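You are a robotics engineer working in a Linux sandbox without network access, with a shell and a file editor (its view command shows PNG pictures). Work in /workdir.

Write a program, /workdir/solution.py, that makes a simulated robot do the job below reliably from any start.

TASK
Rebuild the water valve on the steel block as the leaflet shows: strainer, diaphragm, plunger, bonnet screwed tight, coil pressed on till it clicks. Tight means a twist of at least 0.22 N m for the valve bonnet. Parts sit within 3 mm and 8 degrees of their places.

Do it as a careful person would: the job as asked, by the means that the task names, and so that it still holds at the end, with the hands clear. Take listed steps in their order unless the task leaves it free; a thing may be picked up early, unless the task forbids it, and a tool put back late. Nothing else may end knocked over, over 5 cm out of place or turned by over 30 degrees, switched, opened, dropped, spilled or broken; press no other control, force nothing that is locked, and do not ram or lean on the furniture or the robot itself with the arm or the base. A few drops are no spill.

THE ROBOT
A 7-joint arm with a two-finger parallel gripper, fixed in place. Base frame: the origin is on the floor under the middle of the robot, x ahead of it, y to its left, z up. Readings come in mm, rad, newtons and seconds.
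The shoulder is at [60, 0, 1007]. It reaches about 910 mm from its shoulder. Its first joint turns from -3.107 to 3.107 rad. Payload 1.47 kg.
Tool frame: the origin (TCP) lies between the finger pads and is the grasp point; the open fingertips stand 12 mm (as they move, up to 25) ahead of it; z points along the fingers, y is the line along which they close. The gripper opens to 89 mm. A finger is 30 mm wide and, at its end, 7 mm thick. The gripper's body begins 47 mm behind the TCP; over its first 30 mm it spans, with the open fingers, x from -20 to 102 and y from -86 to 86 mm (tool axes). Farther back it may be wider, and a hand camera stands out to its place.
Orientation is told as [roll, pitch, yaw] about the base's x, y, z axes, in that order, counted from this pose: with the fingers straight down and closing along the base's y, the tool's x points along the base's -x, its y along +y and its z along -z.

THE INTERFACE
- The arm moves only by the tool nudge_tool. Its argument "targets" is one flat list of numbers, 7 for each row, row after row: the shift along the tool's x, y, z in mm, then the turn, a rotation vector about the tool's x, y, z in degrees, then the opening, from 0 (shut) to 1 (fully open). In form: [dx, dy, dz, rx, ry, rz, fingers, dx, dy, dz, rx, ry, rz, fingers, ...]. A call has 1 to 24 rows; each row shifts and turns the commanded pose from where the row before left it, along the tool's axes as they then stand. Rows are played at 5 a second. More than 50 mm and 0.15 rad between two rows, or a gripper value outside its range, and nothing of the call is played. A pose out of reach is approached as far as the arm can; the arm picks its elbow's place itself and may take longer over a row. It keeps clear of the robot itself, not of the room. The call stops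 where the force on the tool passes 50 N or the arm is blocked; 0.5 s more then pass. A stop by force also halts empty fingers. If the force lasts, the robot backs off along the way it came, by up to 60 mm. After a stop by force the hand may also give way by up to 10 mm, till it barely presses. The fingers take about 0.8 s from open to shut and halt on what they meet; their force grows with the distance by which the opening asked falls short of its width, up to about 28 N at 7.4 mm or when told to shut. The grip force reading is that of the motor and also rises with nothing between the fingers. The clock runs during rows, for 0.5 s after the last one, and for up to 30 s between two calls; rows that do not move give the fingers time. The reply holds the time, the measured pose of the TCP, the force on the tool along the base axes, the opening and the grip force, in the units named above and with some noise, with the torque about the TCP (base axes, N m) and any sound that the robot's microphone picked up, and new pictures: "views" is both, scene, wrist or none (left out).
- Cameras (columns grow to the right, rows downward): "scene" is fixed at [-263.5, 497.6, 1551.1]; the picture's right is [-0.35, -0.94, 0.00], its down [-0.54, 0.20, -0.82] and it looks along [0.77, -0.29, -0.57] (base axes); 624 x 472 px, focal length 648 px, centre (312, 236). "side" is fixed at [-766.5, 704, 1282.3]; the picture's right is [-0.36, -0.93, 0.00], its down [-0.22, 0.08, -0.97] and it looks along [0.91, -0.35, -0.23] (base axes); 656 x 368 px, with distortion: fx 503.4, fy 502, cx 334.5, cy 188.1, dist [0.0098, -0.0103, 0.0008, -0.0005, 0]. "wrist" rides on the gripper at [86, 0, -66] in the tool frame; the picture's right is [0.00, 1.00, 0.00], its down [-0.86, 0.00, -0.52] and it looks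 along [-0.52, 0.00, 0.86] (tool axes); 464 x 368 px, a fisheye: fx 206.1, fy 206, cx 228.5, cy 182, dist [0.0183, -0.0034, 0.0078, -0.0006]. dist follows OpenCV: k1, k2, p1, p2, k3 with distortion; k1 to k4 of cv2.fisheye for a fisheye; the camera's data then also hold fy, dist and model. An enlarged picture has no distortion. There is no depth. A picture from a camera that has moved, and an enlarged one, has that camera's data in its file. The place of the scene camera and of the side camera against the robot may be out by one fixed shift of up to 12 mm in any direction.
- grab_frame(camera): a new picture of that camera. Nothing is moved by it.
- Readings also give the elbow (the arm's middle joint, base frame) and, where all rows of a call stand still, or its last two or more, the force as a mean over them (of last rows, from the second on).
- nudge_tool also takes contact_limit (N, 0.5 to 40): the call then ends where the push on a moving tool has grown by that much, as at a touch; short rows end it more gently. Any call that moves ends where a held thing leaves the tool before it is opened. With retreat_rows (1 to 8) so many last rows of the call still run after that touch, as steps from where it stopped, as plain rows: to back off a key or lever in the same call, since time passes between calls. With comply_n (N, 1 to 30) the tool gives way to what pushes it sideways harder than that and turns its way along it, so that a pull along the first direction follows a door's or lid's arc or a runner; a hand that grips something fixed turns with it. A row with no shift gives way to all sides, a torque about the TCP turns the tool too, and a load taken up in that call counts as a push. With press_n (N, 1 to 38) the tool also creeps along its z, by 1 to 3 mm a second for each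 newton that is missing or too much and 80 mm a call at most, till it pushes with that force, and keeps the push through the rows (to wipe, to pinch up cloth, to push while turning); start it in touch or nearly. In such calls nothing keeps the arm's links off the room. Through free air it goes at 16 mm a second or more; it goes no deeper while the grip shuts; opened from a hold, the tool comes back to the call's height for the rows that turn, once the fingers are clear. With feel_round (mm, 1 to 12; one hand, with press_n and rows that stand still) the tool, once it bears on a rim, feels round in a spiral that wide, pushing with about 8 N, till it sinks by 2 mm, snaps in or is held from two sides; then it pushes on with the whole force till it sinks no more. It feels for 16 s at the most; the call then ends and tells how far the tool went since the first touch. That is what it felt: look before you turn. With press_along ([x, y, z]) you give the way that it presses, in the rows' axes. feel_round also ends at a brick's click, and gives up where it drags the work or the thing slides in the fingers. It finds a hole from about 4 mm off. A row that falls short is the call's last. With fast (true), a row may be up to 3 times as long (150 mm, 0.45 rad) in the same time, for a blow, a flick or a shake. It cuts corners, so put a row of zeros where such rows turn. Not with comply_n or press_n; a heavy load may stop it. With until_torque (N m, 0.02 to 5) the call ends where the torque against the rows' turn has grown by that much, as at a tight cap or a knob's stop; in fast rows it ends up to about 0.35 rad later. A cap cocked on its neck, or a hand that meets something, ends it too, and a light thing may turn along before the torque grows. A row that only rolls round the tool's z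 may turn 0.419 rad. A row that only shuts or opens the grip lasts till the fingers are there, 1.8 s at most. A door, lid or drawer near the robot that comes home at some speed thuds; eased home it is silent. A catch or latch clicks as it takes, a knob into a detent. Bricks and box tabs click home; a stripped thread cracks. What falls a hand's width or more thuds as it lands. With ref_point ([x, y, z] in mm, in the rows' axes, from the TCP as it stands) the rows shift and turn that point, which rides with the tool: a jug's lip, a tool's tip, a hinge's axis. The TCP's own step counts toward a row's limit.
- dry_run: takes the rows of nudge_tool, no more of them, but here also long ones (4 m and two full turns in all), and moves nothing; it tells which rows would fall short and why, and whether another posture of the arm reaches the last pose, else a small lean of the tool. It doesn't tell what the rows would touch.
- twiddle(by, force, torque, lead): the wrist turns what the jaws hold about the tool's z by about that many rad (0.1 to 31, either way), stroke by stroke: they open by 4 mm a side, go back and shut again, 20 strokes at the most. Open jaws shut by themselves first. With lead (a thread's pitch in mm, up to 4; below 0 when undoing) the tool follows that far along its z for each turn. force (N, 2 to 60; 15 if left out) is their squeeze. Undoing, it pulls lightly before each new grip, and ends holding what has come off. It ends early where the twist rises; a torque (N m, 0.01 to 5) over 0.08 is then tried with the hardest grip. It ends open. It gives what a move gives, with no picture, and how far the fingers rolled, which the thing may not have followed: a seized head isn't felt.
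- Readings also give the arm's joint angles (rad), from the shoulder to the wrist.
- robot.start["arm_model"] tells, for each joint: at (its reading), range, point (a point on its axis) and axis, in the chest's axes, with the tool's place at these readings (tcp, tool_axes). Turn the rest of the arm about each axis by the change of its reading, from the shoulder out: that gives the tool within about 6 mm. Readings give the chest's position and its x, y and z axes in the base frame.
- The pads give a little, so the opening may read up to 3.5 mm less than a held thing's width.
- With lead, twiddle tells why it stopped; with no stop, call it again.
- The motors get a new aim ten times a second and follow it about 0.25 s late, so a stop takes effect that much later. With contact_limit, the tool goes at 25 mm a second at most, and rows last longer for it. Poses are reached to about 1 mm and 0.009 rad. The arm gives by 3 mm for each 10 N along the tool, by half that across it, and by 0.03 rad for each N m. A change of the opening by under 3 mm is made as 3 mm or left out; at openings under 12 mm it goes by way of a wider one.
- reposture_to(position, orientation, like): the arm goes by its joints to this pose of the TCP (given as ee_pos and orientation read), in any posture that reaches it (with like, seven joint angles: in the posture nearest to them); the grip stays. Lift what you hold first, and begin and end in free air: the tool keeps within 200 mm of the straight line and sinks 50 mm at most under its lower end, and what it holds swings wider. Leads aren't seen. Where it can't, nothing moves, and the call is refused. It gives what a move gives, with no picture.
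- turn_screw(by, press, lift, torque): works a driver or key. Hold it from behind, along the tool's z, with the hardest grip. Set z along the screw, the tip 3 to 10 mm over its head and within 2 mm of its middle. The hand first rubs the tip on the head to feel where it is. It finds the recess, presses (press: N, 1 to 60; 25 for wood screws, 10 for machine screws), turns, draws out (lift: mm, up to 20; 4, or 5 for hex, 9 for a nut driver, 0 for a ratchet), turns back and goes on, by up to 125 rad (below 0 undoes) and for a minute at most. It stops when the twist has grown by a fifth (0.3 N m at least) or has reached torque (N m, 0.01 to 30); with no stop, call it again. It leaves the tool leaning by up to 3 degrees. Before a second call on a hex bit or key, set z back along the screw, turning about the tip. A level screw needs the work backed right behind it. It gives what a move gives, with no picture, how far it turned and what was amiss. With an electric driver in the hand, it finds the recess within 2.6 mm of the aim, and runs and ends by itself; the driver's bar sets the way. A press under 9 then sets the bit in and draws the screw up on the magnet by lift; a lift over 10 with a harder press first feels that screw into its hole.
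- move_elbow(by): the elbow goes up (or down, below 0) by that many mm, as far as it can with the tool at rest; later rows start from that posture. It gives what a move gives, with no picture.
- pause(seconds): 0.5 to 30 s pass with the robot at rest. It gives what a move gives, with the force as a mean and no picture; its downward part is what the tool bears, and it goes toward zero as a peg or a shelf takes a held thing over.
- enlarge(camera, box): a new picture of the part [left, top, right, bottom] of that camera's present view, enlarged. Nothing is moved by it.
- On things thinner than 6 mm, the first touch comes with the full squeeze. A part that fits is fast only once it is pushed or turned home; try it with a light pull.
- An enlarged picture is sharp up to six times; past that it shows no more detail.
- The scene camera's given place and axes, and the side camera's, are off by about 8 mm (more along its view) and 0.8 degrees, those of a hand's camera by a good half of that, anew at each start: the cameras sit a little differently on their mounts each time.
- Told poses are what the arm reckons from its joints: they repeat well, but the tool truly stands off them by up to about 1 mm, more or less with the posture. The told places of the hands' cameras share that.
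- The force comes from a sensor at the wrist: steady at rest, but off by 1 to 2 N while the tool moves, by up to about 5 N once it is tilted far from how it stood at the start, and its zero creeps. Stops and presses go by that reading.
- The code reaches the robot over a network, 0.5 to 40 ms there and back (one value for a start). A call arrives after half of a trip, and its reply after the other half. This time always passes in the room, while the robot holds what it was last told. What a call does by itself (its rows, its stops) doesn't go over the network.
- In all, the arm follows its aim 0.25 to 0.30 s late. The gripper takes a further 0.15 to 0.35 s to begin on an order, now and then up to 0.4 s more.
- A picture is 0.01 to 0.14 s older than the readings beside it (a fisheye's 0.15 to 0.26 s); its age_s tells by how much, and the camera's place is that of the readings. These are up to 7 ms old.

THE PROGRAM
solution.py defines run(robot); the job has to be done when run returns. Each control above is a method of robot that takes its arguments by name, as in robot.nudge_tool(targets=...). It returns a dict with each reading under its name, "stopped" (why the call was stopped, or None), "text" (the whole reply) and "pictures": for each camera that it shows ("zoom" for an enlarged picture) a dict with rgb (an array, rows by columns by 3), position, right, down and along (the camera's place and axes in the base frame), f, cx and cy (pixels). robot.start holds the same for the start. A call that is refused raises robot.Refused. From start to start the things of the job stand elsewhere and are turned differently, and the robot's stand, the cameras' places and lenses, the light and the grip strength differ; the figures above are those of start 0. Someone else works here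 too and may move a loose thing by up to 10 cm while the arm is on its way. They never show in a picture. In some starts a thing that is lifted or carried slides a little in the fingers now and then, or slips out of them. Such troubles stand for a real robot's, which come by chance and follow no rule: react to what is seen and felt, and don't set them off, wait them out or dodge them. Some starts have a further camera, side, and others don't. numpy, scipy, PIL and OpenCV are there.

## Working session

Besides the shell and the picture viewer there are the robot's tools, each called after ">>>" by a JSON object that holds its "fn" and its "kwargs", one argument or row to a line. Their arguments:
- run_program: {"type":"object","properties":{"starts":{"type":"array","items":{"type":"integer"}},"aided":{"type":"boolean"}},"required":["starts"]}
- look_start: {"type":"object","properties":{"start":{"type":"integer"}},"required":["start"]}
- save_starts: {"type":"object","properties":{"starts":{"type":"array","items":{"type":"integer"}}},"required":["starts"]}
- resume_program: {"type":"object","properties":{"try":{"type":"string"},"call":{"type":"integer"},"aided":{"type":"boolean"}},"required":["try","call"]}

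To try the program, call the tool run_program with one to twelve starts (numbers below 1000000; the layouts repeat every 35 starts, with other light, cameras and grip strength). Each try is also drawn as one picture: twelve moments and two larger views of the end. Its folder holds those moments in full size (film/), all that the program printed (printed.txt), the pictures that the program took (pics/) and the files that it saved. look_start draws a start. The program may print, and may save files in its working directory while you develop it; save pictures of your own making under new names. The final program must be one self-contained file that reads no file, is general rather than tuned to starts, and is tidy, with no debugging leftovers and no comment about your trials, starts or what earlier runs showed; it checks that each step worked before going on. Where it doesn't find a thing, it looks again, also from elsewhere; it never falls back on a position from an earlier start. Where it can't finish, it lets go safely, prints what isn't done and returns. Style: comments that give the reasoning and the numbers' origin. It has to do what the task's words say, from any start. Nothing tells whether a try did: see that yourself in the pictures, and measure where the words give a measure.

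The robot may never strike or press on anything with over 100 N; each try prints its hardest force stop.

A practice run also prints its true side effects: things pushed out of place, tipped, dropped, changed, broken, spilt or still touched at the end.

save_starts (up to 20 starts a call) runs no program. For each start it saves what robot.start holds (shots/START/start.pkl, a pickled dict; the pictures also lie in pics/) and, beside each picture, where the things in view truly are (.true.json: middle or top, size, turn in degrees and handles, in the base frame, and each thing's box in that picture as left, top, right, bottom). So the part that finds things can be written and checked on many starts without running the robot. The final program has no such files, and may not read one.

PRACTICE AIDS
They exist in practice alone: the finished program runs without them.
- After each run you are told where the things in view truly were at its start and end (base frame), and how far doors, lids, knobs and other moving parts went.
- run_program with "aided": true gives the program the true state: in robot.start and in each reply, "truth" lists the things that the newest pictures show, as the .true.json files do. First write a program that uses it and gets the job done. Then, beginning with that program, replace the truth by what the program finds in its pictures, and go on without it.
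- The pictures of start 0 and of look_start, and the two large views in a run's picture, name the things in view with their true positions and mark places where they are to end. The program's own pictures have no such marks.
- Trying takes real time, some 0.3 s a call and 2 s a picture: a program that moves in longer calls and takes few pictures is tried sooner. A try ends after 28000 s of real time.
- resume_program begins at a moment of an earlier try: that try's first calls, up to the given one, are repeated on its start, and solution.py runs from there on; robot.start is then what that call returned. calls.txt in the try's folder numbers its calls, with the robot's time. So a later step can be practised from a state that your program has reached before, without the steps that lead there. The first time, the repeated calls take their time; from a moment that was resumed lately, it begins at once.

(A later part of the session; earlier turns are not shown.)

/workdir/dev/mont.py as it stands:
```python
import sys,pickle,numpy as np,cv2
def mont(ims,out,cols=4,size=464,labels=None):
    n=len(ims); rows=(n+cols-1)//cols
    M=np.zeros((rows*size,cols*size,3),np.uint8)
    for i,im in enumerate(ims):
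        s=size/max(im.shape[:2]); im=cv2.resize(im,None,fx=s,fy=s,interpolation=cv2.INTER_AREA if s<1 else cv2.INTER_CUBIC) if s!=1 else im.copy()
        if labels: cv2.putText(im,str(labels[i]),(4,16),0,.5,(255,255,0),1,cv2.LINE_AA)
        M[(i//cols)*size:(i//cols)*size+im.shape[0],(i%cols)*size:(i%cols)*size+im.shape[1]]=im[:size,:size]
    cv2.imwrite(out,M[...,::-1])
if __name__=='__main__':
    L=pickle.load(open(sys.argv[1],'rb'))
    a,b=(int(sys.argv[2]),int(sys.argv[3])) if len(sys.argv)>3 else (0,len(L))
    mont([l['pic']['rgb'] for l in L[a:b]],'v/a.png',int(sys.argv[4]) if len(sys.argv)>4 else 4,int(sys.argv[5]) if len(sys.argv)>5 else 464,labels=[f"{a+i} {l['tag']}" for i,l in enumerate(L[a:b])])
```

View /workdir/v/a.png

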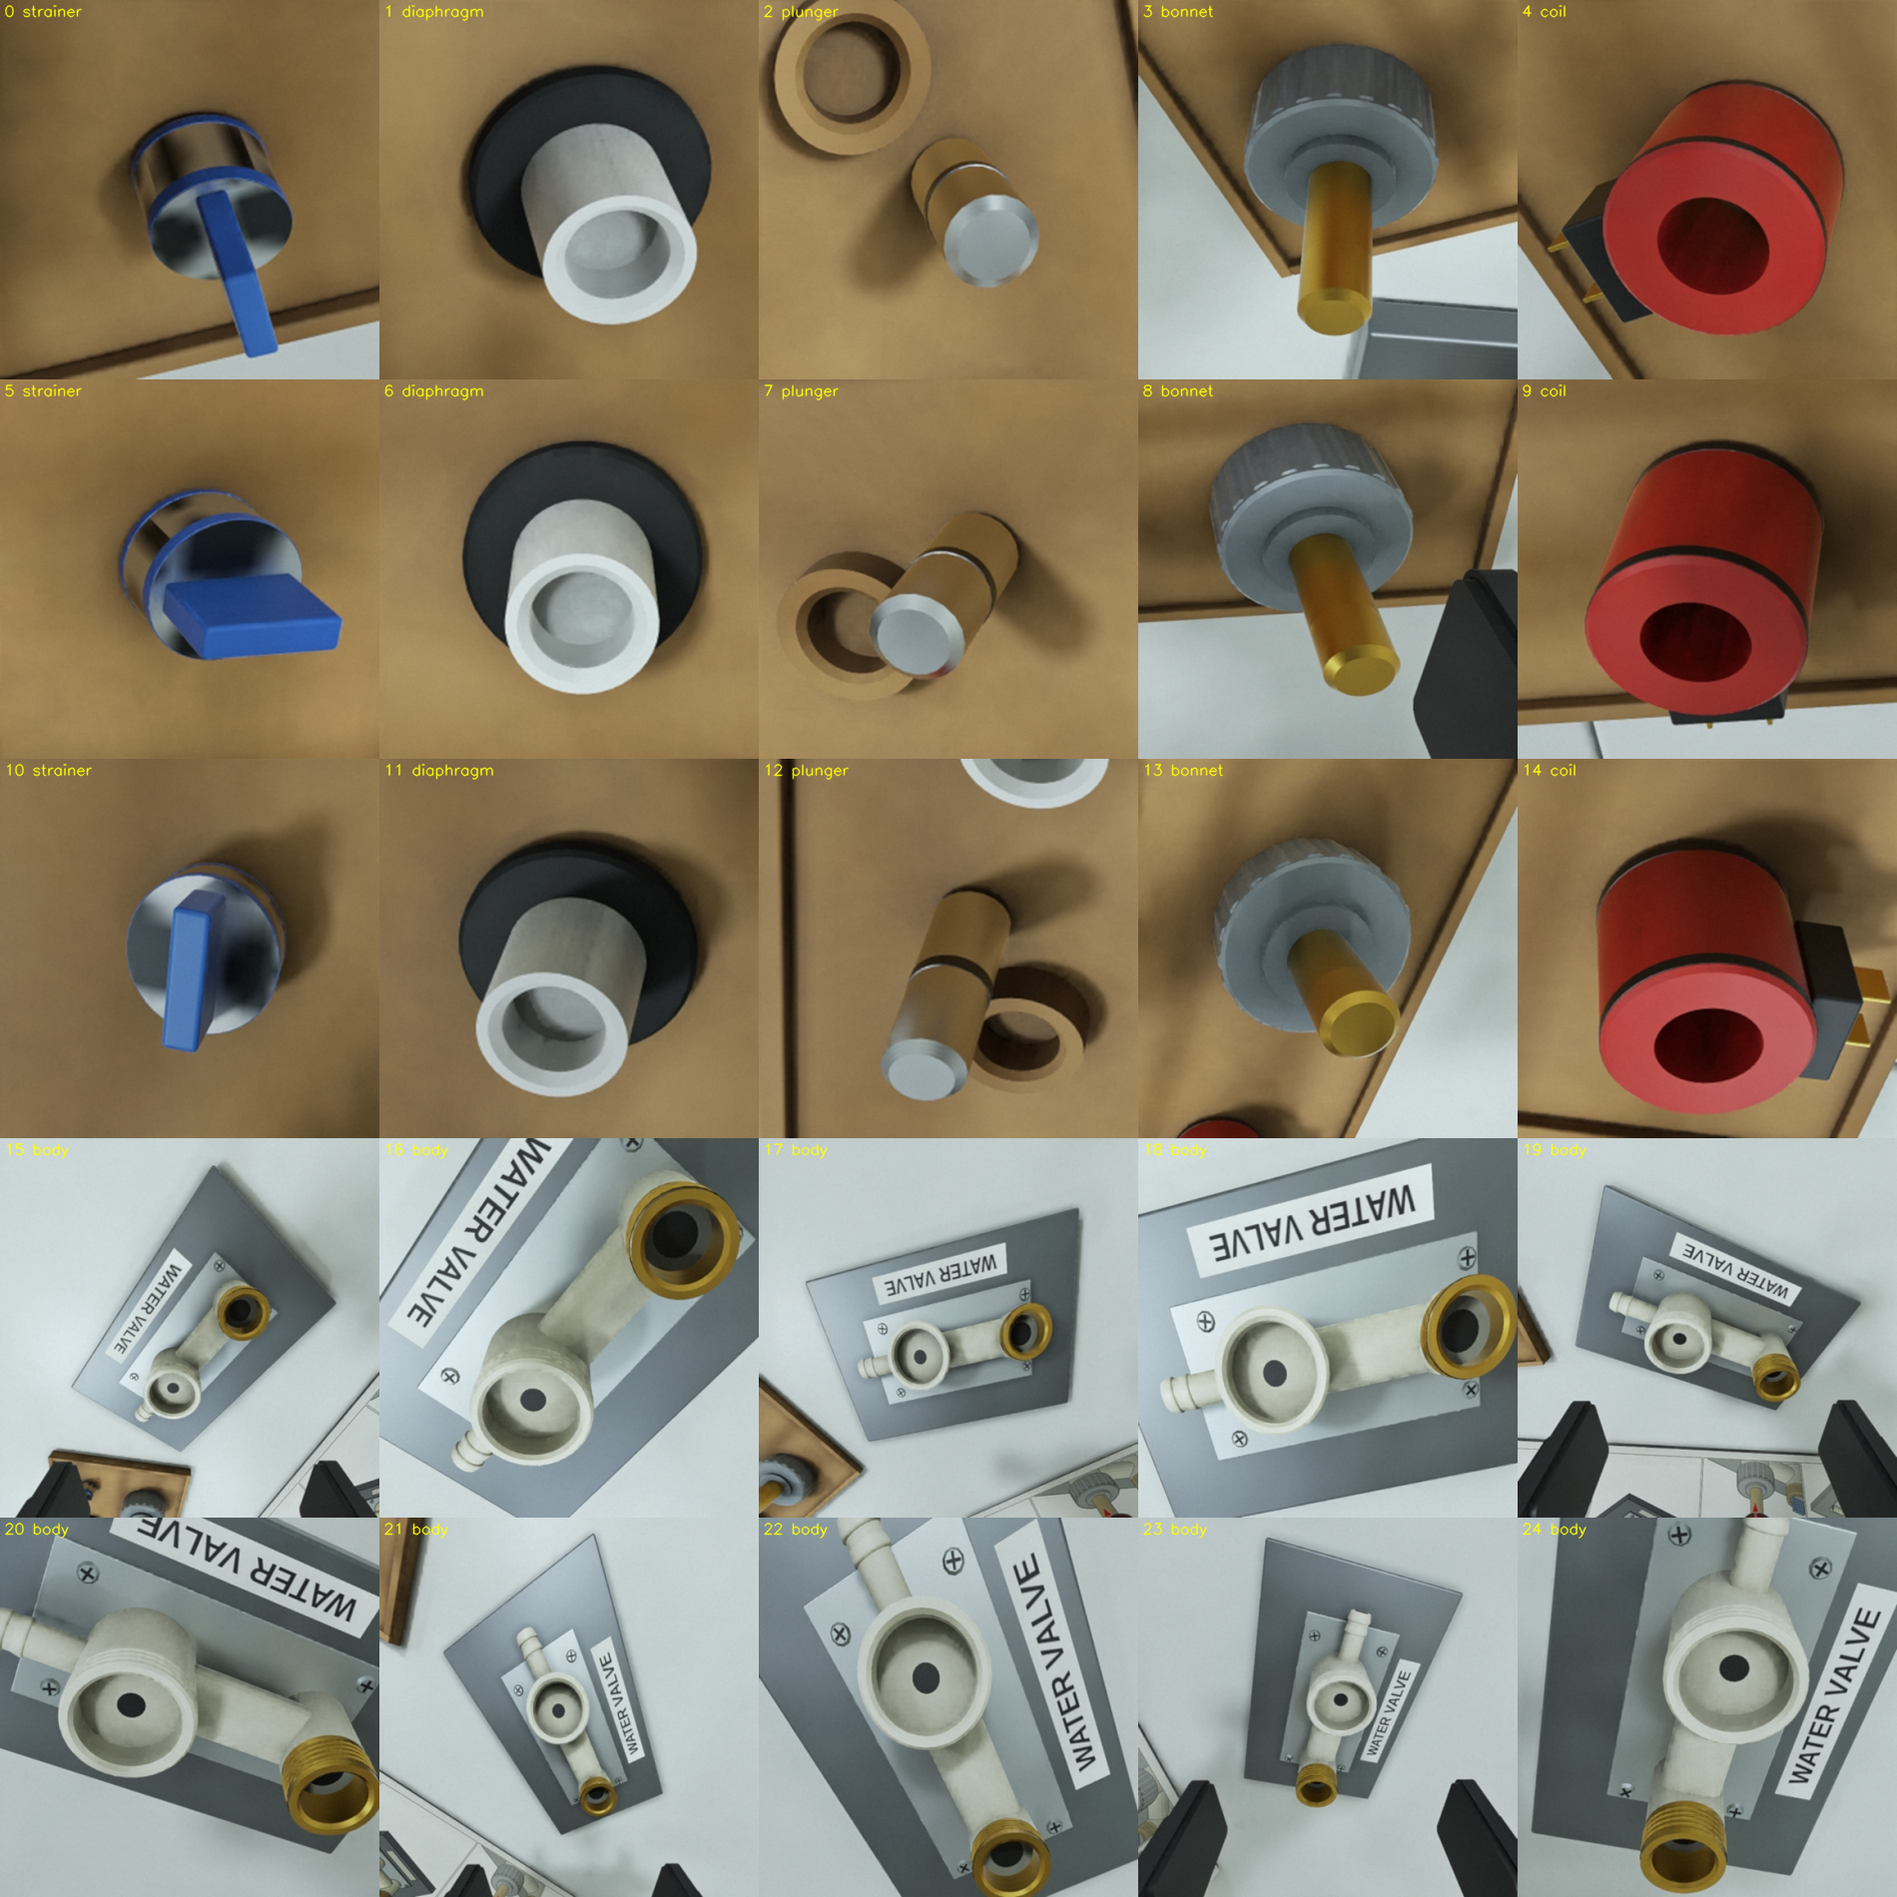

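```bash
cd /workdir; python3 - <<'E'
import pickle,sys
sys.path.insert(0,'dev')
from mont import mont
L=pickle.load(open('runs/005_start3/log.pkl','rb'))
I=[0,5,10,3,8,13,16,20,24]
mont([L[i]['pic']['rgb'] for i in I],'v/a.png',3,464)
for i in I: print({k:v for k,v in L[i]['pic'].items() if k in('f','cx','cy')},L[i]['box'])
E
```

```text
{'f': 1723.0, 'cx': -697.8, 'cy': 26.9} [308, 183, 350, 224]
{'f': 1102.4, 'cx': -191.8, 'cy': 893.8} [266, 49, 323, 106]
{'f': 1210.5, 'cx': 908.4, 'cy': 743.2} [104, 82, 157, 135]
{'f': 905.0, 'cx': 374.6, 'cy': -0.2} [153, 182, 247, 276]
{'f': 914.9, 'cx': 97.9, 'cy': -4.4} [208, 183, 302, 276]
{'f': 777.1, 'cx': 21.4, 'cy': 218.6} [223, 130, 333, 240]
{'f': 642.5, 'cx': 239.4, 'cy': 346.0} [160, 84, 293, 217]
{'f': 632.2, 'cx': 233.6, 'cy': 226.4} [158, 114, 298, 253]
{'f': 632.7, 'cx': 231.8, 'cy': 224.8} [159, 114, 298, 254]
```

View /workdir/v/a.png

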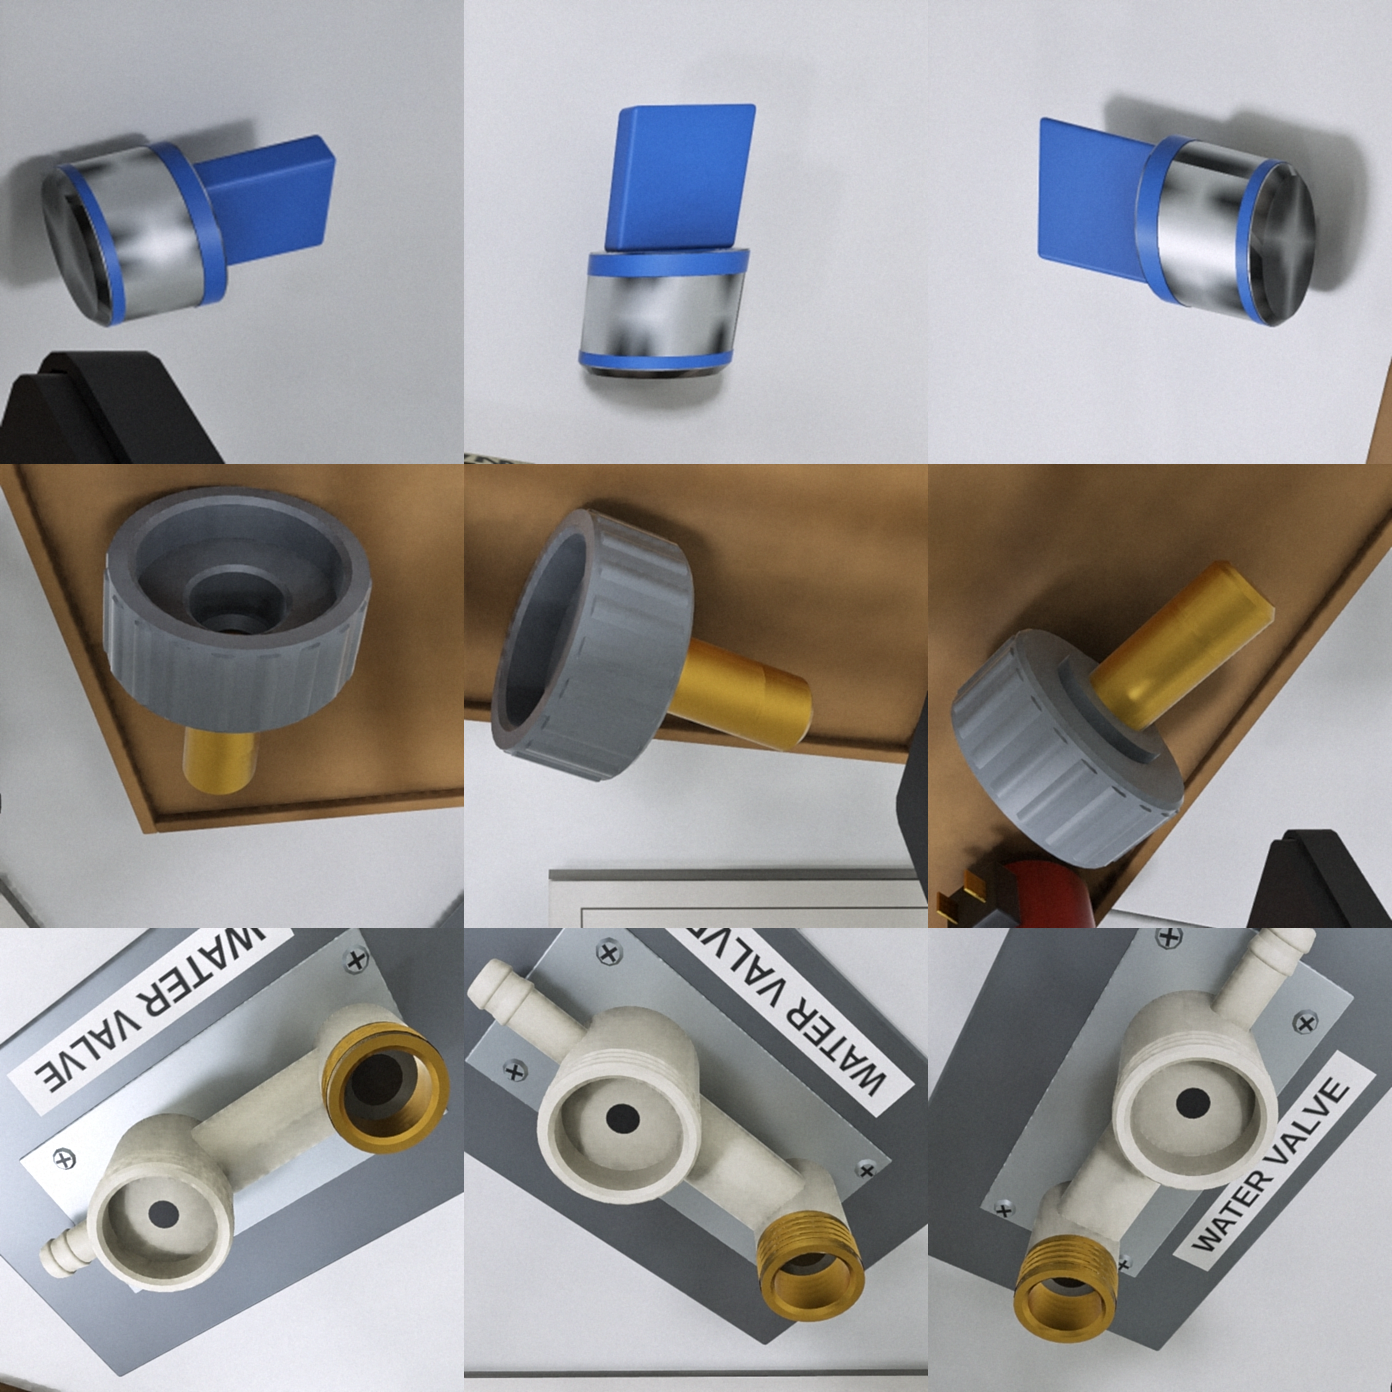

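```bash
cd /workdir; cat > dev/meas.py <<'E'
import numpy as np, cv2, pickle, sys
from scipy.spatial.transform import Rotation as Rot
from scipy.optimize import least_squares
from scipy.ndimage import map_coordinates
sys.path.insert(0,'/workdir/dev')
from mont import mont
def rv(w): return Rot.from_rotvec(w).as_matrix()
class View:
    def __init__(s,pic):
        s.rgb=pic['rgb']; A=np.array([pic['right'],pic['down'],pic['along']],float).T
        u,_,vt=np.linalg.svd(A); s.A=u@vt; s.c=np.array(pic['position'],float); s.f=pic['f']; s.cc=np.array([pic['cx'],pic['cy']])
        s.img=cv2.GaussianBlur(s.rgb.astype(np.float32),(0,0),.8)
    def pose(s,cal): return s.c+s.A@cal[:3], s.A@rv(cal[3:6]/100)
    def proj(s,P,cal):
        c,A=s.pose(cal); q=(P-c)@A; return q[:,:2]/q[:,2:]*s.f+s.cc-OFF
    def ray(s,uv,cal):
        c,A=s.pose(cal); d=A@np.array([*((np.array(uv)+OFF-s.cc)/s.f),1]); return c,d/np.linalg.norm(d)
OFF=0.5
def tri(rays):
    M=np.zeros((3,3));b=np.zeros(3)
    for c,d in rays: N=np.eye(3)-np.outer(d,d); M+=N; b+=N@c
    return np.linalg.solve(M,b)
def ortho(v,cal,O,Rb,z,ext,res):
    xs=np.arange(-ext[0],ext[0],res); ys=np.arange(ext[1],-ext[1],-res)
    X,Y=np.meshgrid(xs,ys); P=O+np.stack([X.ravel(),Y.ravel(),np.full(X.size,z)],1)@Rb.T
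    uv=v.proj(P,cal).astype(np.float32).reshape(*X.shape,2)
    return cv2.remap(v.rgb,uv[...,0],uv[...,1],cv2.INTER_LINEAR)
E
cat > dev/m1.py <<'E'
from meas import *
L=pickle.load(open('/workdir/runs/005_start19/log.pkl','rb'))
V=[View(l['pic']) for l in L[15:25]]
# SIFT-free: black dot centre by threshold near expected
O=np.array([680,122,750.]); Rb=rv([0,0,np.radians(155)])
cal=np.zeros(6)
ims=[ortho(v,cal,O,Rb,12,(100,70),.22) for v in V[::2]]
for im in ims:
    for x in range(-90,91,10): cv2.line(im,(int((x+100)/.22),0),(int((x+100)/.22),12 if x%50 else 30),(255,0,0))
    for y in range(-60,61,10): cv2.line(im,(0,int((70-y)/.22)),(12 if y%50 else 30,int((70-y)/.22)),(255,0,0))
cv2.imwrite('/workdir/v/a.png',np.vstack([np.hstack(ims[:2]),np.hstack(ims[2:4])])[...,::-1])
E
cd dev; python3 m1.py
```

```text
(no output)
```

View /workdir/v/a.png

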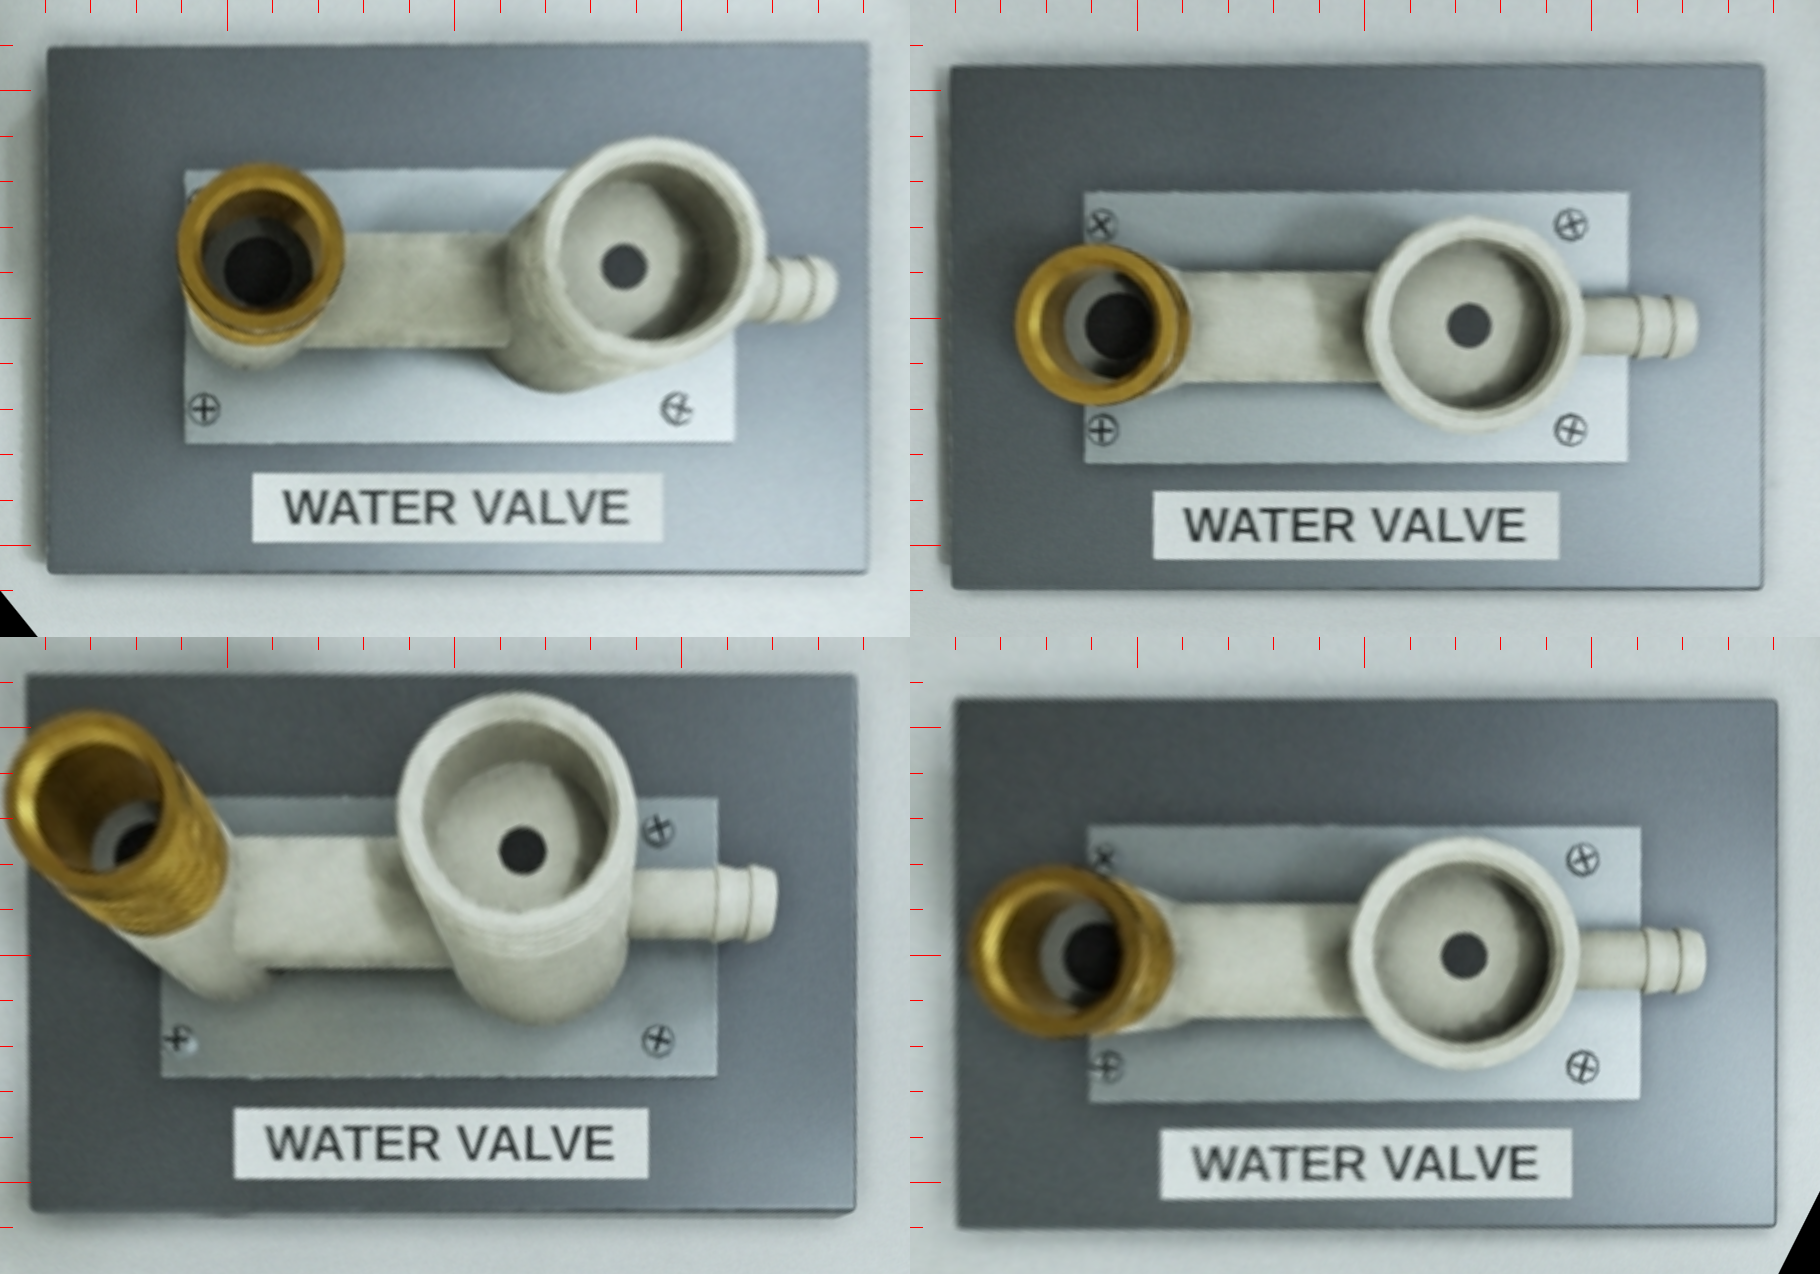

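```bash
cd /workdir/dev; cat > m2.py <<'E'
from meas import *
L=pickle.load(open('/workdir/runs/005_start19/log.pkl','rb'))
V=[View(l['pic']) for l in L[15:25]][::2]
O=np.array([680,122,750.]); Rb=rv([0,0,np.radians(155)])
pts={'c1':[(48,46),(951,66),(27,674),(956,699)],'c2':[(869,42),(1765,65),(857,675),(1778,701)],'c3':[(868,572),(1763,588),(855,1211),(1776,1227)],'c4':[(49,573),(952,588),(31,1211),(958,1227)],
'l1':[(252,473),(1154,492),(234,1108),(1161,1129)],'l2':[(663,473),(1559,492),(649,1109),(1572,1130)],'l3':[(663,541),(1559,559),(649,1178),(1572,1199)],'l4':[(252,542),(1154,559),(234,1178),(1161,1198)],
'p3':[(735,441),(1628,462),(717,1076),(1640,1100)],'p4':[(185,443),(1086,462),(162,1077),(1090,1101)],'p2':[None,(1629,192),(718,798),(1641,827)],
'dot':[(624,266),(1469,325),(522,850),(1464,955)],'ch':[(655,248),(1475,324),(517,810),(1465,953)],'in':[(262,245),(1096,324),(91,800),(1057,951)],'in2':[(258,270),(1118,325),None,None],'out':[(835,288),(1697,326),(777,902),(1704,961)]}
obs=[]
for k,(n,ps) in enumerate(pts.items()):
    for i,p in enumerate(ps):
        if p is None: continue
        x=(p[0]-910*(i%2))*.22-100; y=70-(p[1]-637*(i//2))*.22
        obs.append((k,i,V[i].proj((O+Rb@[x,y,12])[None],np.zeros(6))[0]))
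def res(x):
    cal=x[:6]; P=x[6:].reshape(-1,3)
    r=[V[i].proj((O+Rb@P[k])[None],cal)[0]-uv for k,i,uv in obs]
    return np.concatenate(r+[cal*.01,[(P[:4,2].mean()-12)*.01,10*(np.linalg.norm(P[0]-P[1])-170)]])
x0=np.r_[np.zeros(6),np.tile([0,0,12.],len(pts))+np.random.rand(3*len(pts))]
x0[6:12]=[-85,55,12,85,55,12]
s=least_squares(res,x0); print(s.x[:6].round(2),np.sqrt(np.mean(s.fun**2)))
for n,p in zip(pts,s.x[6:].reshape(-1,3)): print(n,p.round(1))
E
python3 m2.py
```

```text
[ -1.9   14.83 -15.67   1.04   0.15   0.19] 0.2527548125663411
c1 [-84.5  54.9  43.1]
c2 [85.5 54.9 42.9]
c3 [ 84.9 -54.5  43.8]
c4 [-84.2 -54.4  44. ]
l1 [-41.8 -33.9  45.3]
l2 [ 42.3 -34.   45.2]
l3 [ 42.3 -48.   45.2]
l4 [-41.9 -48.   45.2]
p3 [ 56.  -27.7  46.5]
p4 [-55.7 -27.8  46.3]
p2 [56.1 27.7 46.9]
dot [20.1  0.1 75. ]
ch [20.3  0.1 84.7]
in [-41.6   0.1  86.9]
in2 [-41.8   0.1  73.1]
out [64.9 -0.2 60.7]
```

```bash
cd /workdir/dev; cat >> meas.py <<'E'

def ring(r,z,x=0,y=0,n=48):
    a=(np.arange(n)+.5)*2*np.pi/n
    return np.c_[x+r*np.cos(a),y+r*np.sin(a),np.full(n,z)],np.c_[-np.sin(a),np.cos(a),0*a]
def seg(a,b,n=12):
    a,b=np.array(a,float),np.array(b,float); t=(np.arange(n)+.7)/(n+.4)
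    return a+t[:,None]*(b-a),np.tile((b-a)/np.linalg.norm(b-a),(n,1))
def wall(r,z0,z1,c,x=0,y=0,n=8):
    d=c[:2]-[x,y]; a=np.arctan2(d[1],d[0]); b=np.arccos(min(1,r/np.linalg.norm(d)))
    S=[seg([x+r*np.cos(a+s*b),y+r*np.sin(a+s*b),z0],[x+r*np.cos(a+s*b),y+r*np.sin(a+s*b),z1],n) for s in(1,-1)]
    return np.vstack([s[0] for s in S]),np.vstack([s[1] for s in S])
def rect(x0,x1,y0,y1,z,n=12):
    C=[(x0,y0,z),(x1,y0,z),(x1,y1,z),(x0,y1,z)]; S=[seg(C[i],C[(i+1)%4],n) for i in range(4)]
    return np.vstack([s[0] for s in S]),np.vstack([s[1] for s in S])
def visible(P,c,solids):
    d=c-P; d/=np.linalg.norm(d,axis=1)[:,None]; t=np.r_[np.arange(.5,6,.4),np.arange(6,70,1.)]
    Q=P[:,None]+d[:,None]*t[None,:,None]; hid=np.zeros(len(P),bool); e=.15
    for s in solids:
        if s[0]=='t':
            _,x,y,ri,ro,z0,z1=s; r=np.hypot(Q[...,0]-x,Q[...,1]-y)
            hid|=((r<ro-e)&(r>(ri+e if ri else -1))&(Q[...,2]>z0+e)&(Q[...,2]<z1-e)).any(1)
        else:
            hid|=((Q>np.array(s[1])+e)&(Q<np.array(s[2])-e)).all(2).any(1)
    return ~hid
def match(v,uv,n,rng):
    s=np.arange(-rng-1,rng+1.01,.5); Q=uv[:,None]+n[:,None]*s[None,:,None]
    I=cv2.remap(v.img,Q[...,0].astype(np.float32),Q[...,1].astype(np.float32),cv2.INTER_CUBIC,borderMode=cv2.BORDER_REPLICATE)
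    g=np.linalg.norm(I[:,2:]-I[:,:-2],axis=2); s=s[1:-1]
    pk=(g[:,1:-1]>=g[:,2:])&(g[:,1:-1]>g[:,:-2]); sc=np.where(pk,np.sqrt(g[:,1:-1])*np.exp(-.5*(s[1:-1]/(rng*.7))**2),0)
    k=sc.argmax(1)+1; i=np.arange(len(uv)); a,b,c=g[i,k-1],g[i,k],g[i,k+1]
    off=s[k]+.5*.5*(a-c)/np.minimum(a-2*b+c,-1e-6)
    ok=(sc.max(1)>0)&(b>3)&(uv>3).all(1)&(uv<np.array(v.rgb.shape[1::-1])-4).all(1)
    return off,ok,b
def fitdims(views,model,D,free,ranges=(6,4,3,2,2),out=None,prior=.02):
    """views: list of (View,key); model(D,key)->(R,O,cal,fn(c)->edges, solids)"""
    D=dict(D)
    def pts(D,v,key):
        R,O,cal,fn,sol=model(D,key); c=(v.pose(cal)[0]-O)@R; E=fn(c)
        P=np.vstack([e[0] for e in E.values()]); T=np.vstack([e[1] for e in E.values()])
        return P,T,R,O,cal,c,sol,np.concatenate([[k]*len(e[0]) for k,e in E.items()])
    for rng in ranges:
        M=[]
        for v,key in views:
            P,T,R,O,cal,c,sol,names=pts(D,v,key); vis=visible(P,c,sol)
            uv=v.proj(O+P@R.T,cal); t=v.proj(O+(P+.01*T)@R.T,cal)-uv; t/=np.linalg.norm(t,axis=1)[:,None]+1e-12; n=np.c_[t[:,1],-t[:,0]]
            off,ok,g=match(v,uv,n,rng); ok&=vis; M.append((ok,(uv+n*off[:,None])[ok],n[ok],vis,names,g))
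        x0=np.array([D[k] for k in free],float)
        def res(x):
            E=dict(D); E.update(zip(free,x)); r=[]
            for (v,key),(ok,q,n,*_) in zip(views,M):
                P,T,R,O,cal,*_=pts(E,v,key); r.append(((v.proj(O+P[ok]@R.T,cal)-q)*n).sum(1))
            return np.concatenate(r+[(x-x0)*prior])
        s=least_squares(res,x0,loss='cauchy',f_scale=max(.4,rng/5),max_nfev=15); D.update(zip(free,s.x))
    r=s.fun[:-len(free)]; names=np.concatenate([m[4][m[0]] for m in M]); g=np.concatenate([m[5][m[0]] for m in M]); allv=np.concatenate([m[4][m[3]] for m in M])
    print('  '.join(f'{k}:{D[k]:.2f}' for k in free))
    for k in dict.fromkeys(allv): print(f'   {k:10s} n={np.sum(names==k)}/{np.sum(allv==k)} med|r|={np.median(abs(r[names==k])):.2f} mean={np.median(r[names==k]):.2f} g={np.median(g[names==k]):.0f}')
    if out:
        ims=[]
        for (v,key),m in zip(views,M):
            P,T,R,O,cal,*_=pts(D,v,key); im=cv2.resize(v.rgb,None,fx=2,fy=2,interpolation=cv2.INTER_CUBIC)
            for u in v.proj(O+P[m[3]]@R.T,cal): cv2.circle(im,tuple(int(x) for x in (u*2+.5)*8),10,(0,255,0),-1,cv2.LINE_AA,3)
            ims.append(im)
        mont([ims[i] for i in out[1]],out[0],out[2],out[3])
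    return D
E
cat > m3.py <<'E'
from meas import *
import meas,json
views=[]
for s in (19,3):
    L=pickle.load(open(f'/workdir/runs/005_start{s}/log.pkl','rb'))
    views+=[(View(l['pic']),s) for l in L[15:25]]
D=dict(bx=85,by=55,bz=14,lx=42,ly0=-48,ly1=-34,lz=14.2,px=56,py=28,pz=15.5,cx=20,ix=-42,dz=44,dr=4,cz=54,cro=18,cri=14.8,czi=53,crm=15.8,cro2=17.3,czo=53.3,iz=56,iro=13,iri=9.3,izi=55,irm=10.3,fz=42,fr=6,izo=55.5,iro2=12.5)
for s,(x,y,a) in {19:(680,122,155),3:(721,209,137)}.items():
    D.update({f'x{s}':x,f'y{s}':y,f'a{s}':a}); D.update({f'c{i}_{s}':0. for i in range(6)})
t=np.array([-1.9,14.83,-15.67])+31*np.array([0,-.5175,.8557]); print(t)
for i,v in enumerate([*t,1.04,.15,.19]): D[f'c{i}_19']=v
D['x19']+=.3;D['y19']+=.1
def model(D,s,stage=1):
    R=rv([0,0,np.radians(D[f'a{s}'])]); O=np.array([D[f'x{s}'],D[f'y{s}'],750]); cal=np.array([D[f'c{i}_{s}'] for i in range(6)])
    def fn(c):
        E=dict(label=rect(-D['lx'],D['lx'],D['ly0'],D['ly1'],D['lz']),block=rect(-D['bx'],D['bx'],-D['by'],D['by'],D['bz']),plate=rect(-D['px'],D['px'],-D['py'],D['py'],D['pz']),dot=ring(D['dr'],D['dz'],D['cx'],n=24))
        if STAGE>0: E.update(cro=ring(D['cro'],D['czo'],D['cx']),cri=ring(D['cri'],D['czi'],D['cx']),iro=ring(D['iro'],D['izo'],D['ix']),iri=ring(D['iri'],D['izi'],D['ix']),fl=ring(D['fr'],D['fz'],D['ix'],n=24))
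        if STAGE>1: E.update(crm=ring(D['crm'],D['cz'],D['cx']),irm=ring(D['irm'],D['iz'],D['ix']))
        return E
    sol=[('t',20,0,15.8,17.5,14,54),('t',20,0,14.8,18,14,53),('t',20,0,0,18,14,44),('t',-42,0,9.4,13,14,55),('t',-42,0,0,13,14,42),('b',(-42,-11,14),(20,11,36)),('b',(20,-6,24),(66,6,36))]
    return R,O,cal,fn,sol
pose=lambda s:[f'x{s}',f'y{s}',f'a{s}']+[f'c{i}_{s}' for i in range(6)]
STAGE=0
for s in (19,3):
    D=fitdims([v for v in views if v[1]==s][::2],model,D,pose(s),ranges=(20,15,10,6,4,3))
STAGE=1
D=fitdims(views,model,D,pose(19)+pose(3)+'bx by bz lx ly0 ly1 px py pz cx ix dz dr cro cri czi czo iro iri izi izo fz fr'.split(),ranges=(4,3,2))
STAGE=2
D=fitdims(views,model,D,pose(19)+pose(3)+'bx by bz lx ly0 ly1 px py pz cx ix dz dr cro cri czi czo iro iri izi izo fz fr cz crm iz irm'.split(),ranges=(2,1.5),out=('/workdir/v/a.png',[1,5,12,19],2,928))
json.dump(D,open('body.json','w'))
E
time python3 m3.py
```

```text
[-1.9    -1.2125 10.8567]
x19:679.92  y19:121.96  a19:154.99  c0_19:-1.58  c1_19:-1.41  c2_19:9.97  c3_19:0.71  c4_19:0.03  c5_19:0.11
   label      n=240/240 med|r|=0.29 mean=0.29 g=73
   block      n=233/234 med|r|=0.44 mean=-0.37 g=47
   plate      n=177/177 med|r|=0.26 mean=-0.03 g=47
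   dot        n=120/120 med|r|=0.36 mean=-0.33 g=89
x3:720.81  y3:208.12  a3:137.31  c0_3:1.70  c1_3:2.14  c2_3:2.28  c3_3:-0.39  c4_3:0.58  c5_3:-0.36
   label      n=237/237 med|r|=0.36 mean=0.36 g=81
   block      n=229/234 med|r|=0.34 mean=-0.29 g=45
   plate      n=173/173 med|r|=0.20 mean=0.07 g=50
   dot        n=120/120 med|r|=0.19 mean=-0.19 g=88
x19:679.99  y19:121.87  a19:155.07  c0_19:-1.82  c1_19:-1.20  c2_19:10.66  c3_19:0.95  c4_19:0.22  c5_19:0.08  x3:720.84  y3:208.00  a3:137.37  c0_3:1.48  c1_3:2.33  c2_3:2.71  c3_3:-0.26  c4_3:0.75  c5_3:-0.40  bx:85.08  by:54.93  bz:12.83  lx:42.10  ly0:-48.07  ly1:-33.94  px:55.90  py:27.86  pz:15.67  cx:20.06  ix:-41.98  dz:44.05  dr:3.92  cro:18.03  cri:14.31  czi:52.65  czo:53.16  iro:13.01  iri:9.54  izi:54.74  izo:55.95  fz:42.11  fr:5.92
   label      n=890/954 med|r|=0.15 mean=0.03 g=75
   block      n=657/934 med|r|=0.21 mean=-0.00 g=52
   plate      n=675/698 med|r|=0.26 mean=0.01 g=47
   dot        n=480/480 med|r|=0.18 mean=-0.05 g=91
   cro        n=942/960 med|r|=0.35 mean=-0.04 g=26
   cri        n=960/960 med|r|=0.24 mean=-0.02 g=48
   iro        n=913/960 med|r|=0.27 mean=-0.00 g=27
   iri        n=950/960 med|r|=0.27 mean=-0.00 g=32
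   fl         n=295/310 med|r|=0.20 mean=-0.02 g=28
x19:679.98  y19:121.87  a19:155.08  c0_19:-1.79  c1_19:-1.24  c2_19:10.65  c3_19:0.92  c4_19:0.20  c5_19:0.07  x3:720.84  y3:208.00  a3:137.37  c0_3:1.52  c1_3:2.32  c2_3:2.71  c3_3:-0.27  c4_3:0.74  c5_3:-0.42  bx:85.08  by:54.93  bz:12.84  lx:42.10  ly0:-48.06  ly1:-33.94  px:55.90  py:27.86  pz:15.68  cx:20.05  ix:-41.99  dz:44.04  dr:3.92  cro:18.03  cri:14.31  czi:52.65  czo:53.16  iro:13.00  iri:9.53  izi:54.74  izo:55.96  fz:42.11  fr:5.91  cz:53.98  crm:15.52  iz:56.10  irm:10.74
   label      n=890/954 med|r|=0.15 mean=0.04 g=75
   block      n=650/934 med|r|=0.22 mean=-0.01 g=52
   plate      n=674/698 med|r|=0.27 mean=0.02 g=47
   dot        n=480/480 med|r|=0.18 mean=-0.06 g=91
   cro        n=908/960 med|r|=0.33 mean=-0.04 g=26
   cri        n=953/960 med|r|=0.23 mean=-0.02 g=48
   iro        n=907/960 med|r|=0.26 mean=-0.01 g=26
   iri        n=925/960 med|r|=0.25 mean=-0.01 g=32
   fl         n=293/312 med|r|=0.20 mean=-0.02 g=27
   crm        n=766/960 med|r|=0.28 mean=-0.04 g=24
   irm        n=862/960 med|r|=0.23 mean=-0.04 g=25
real	0m19.572s
user	0m21.716s
sys	0m0.370s
```

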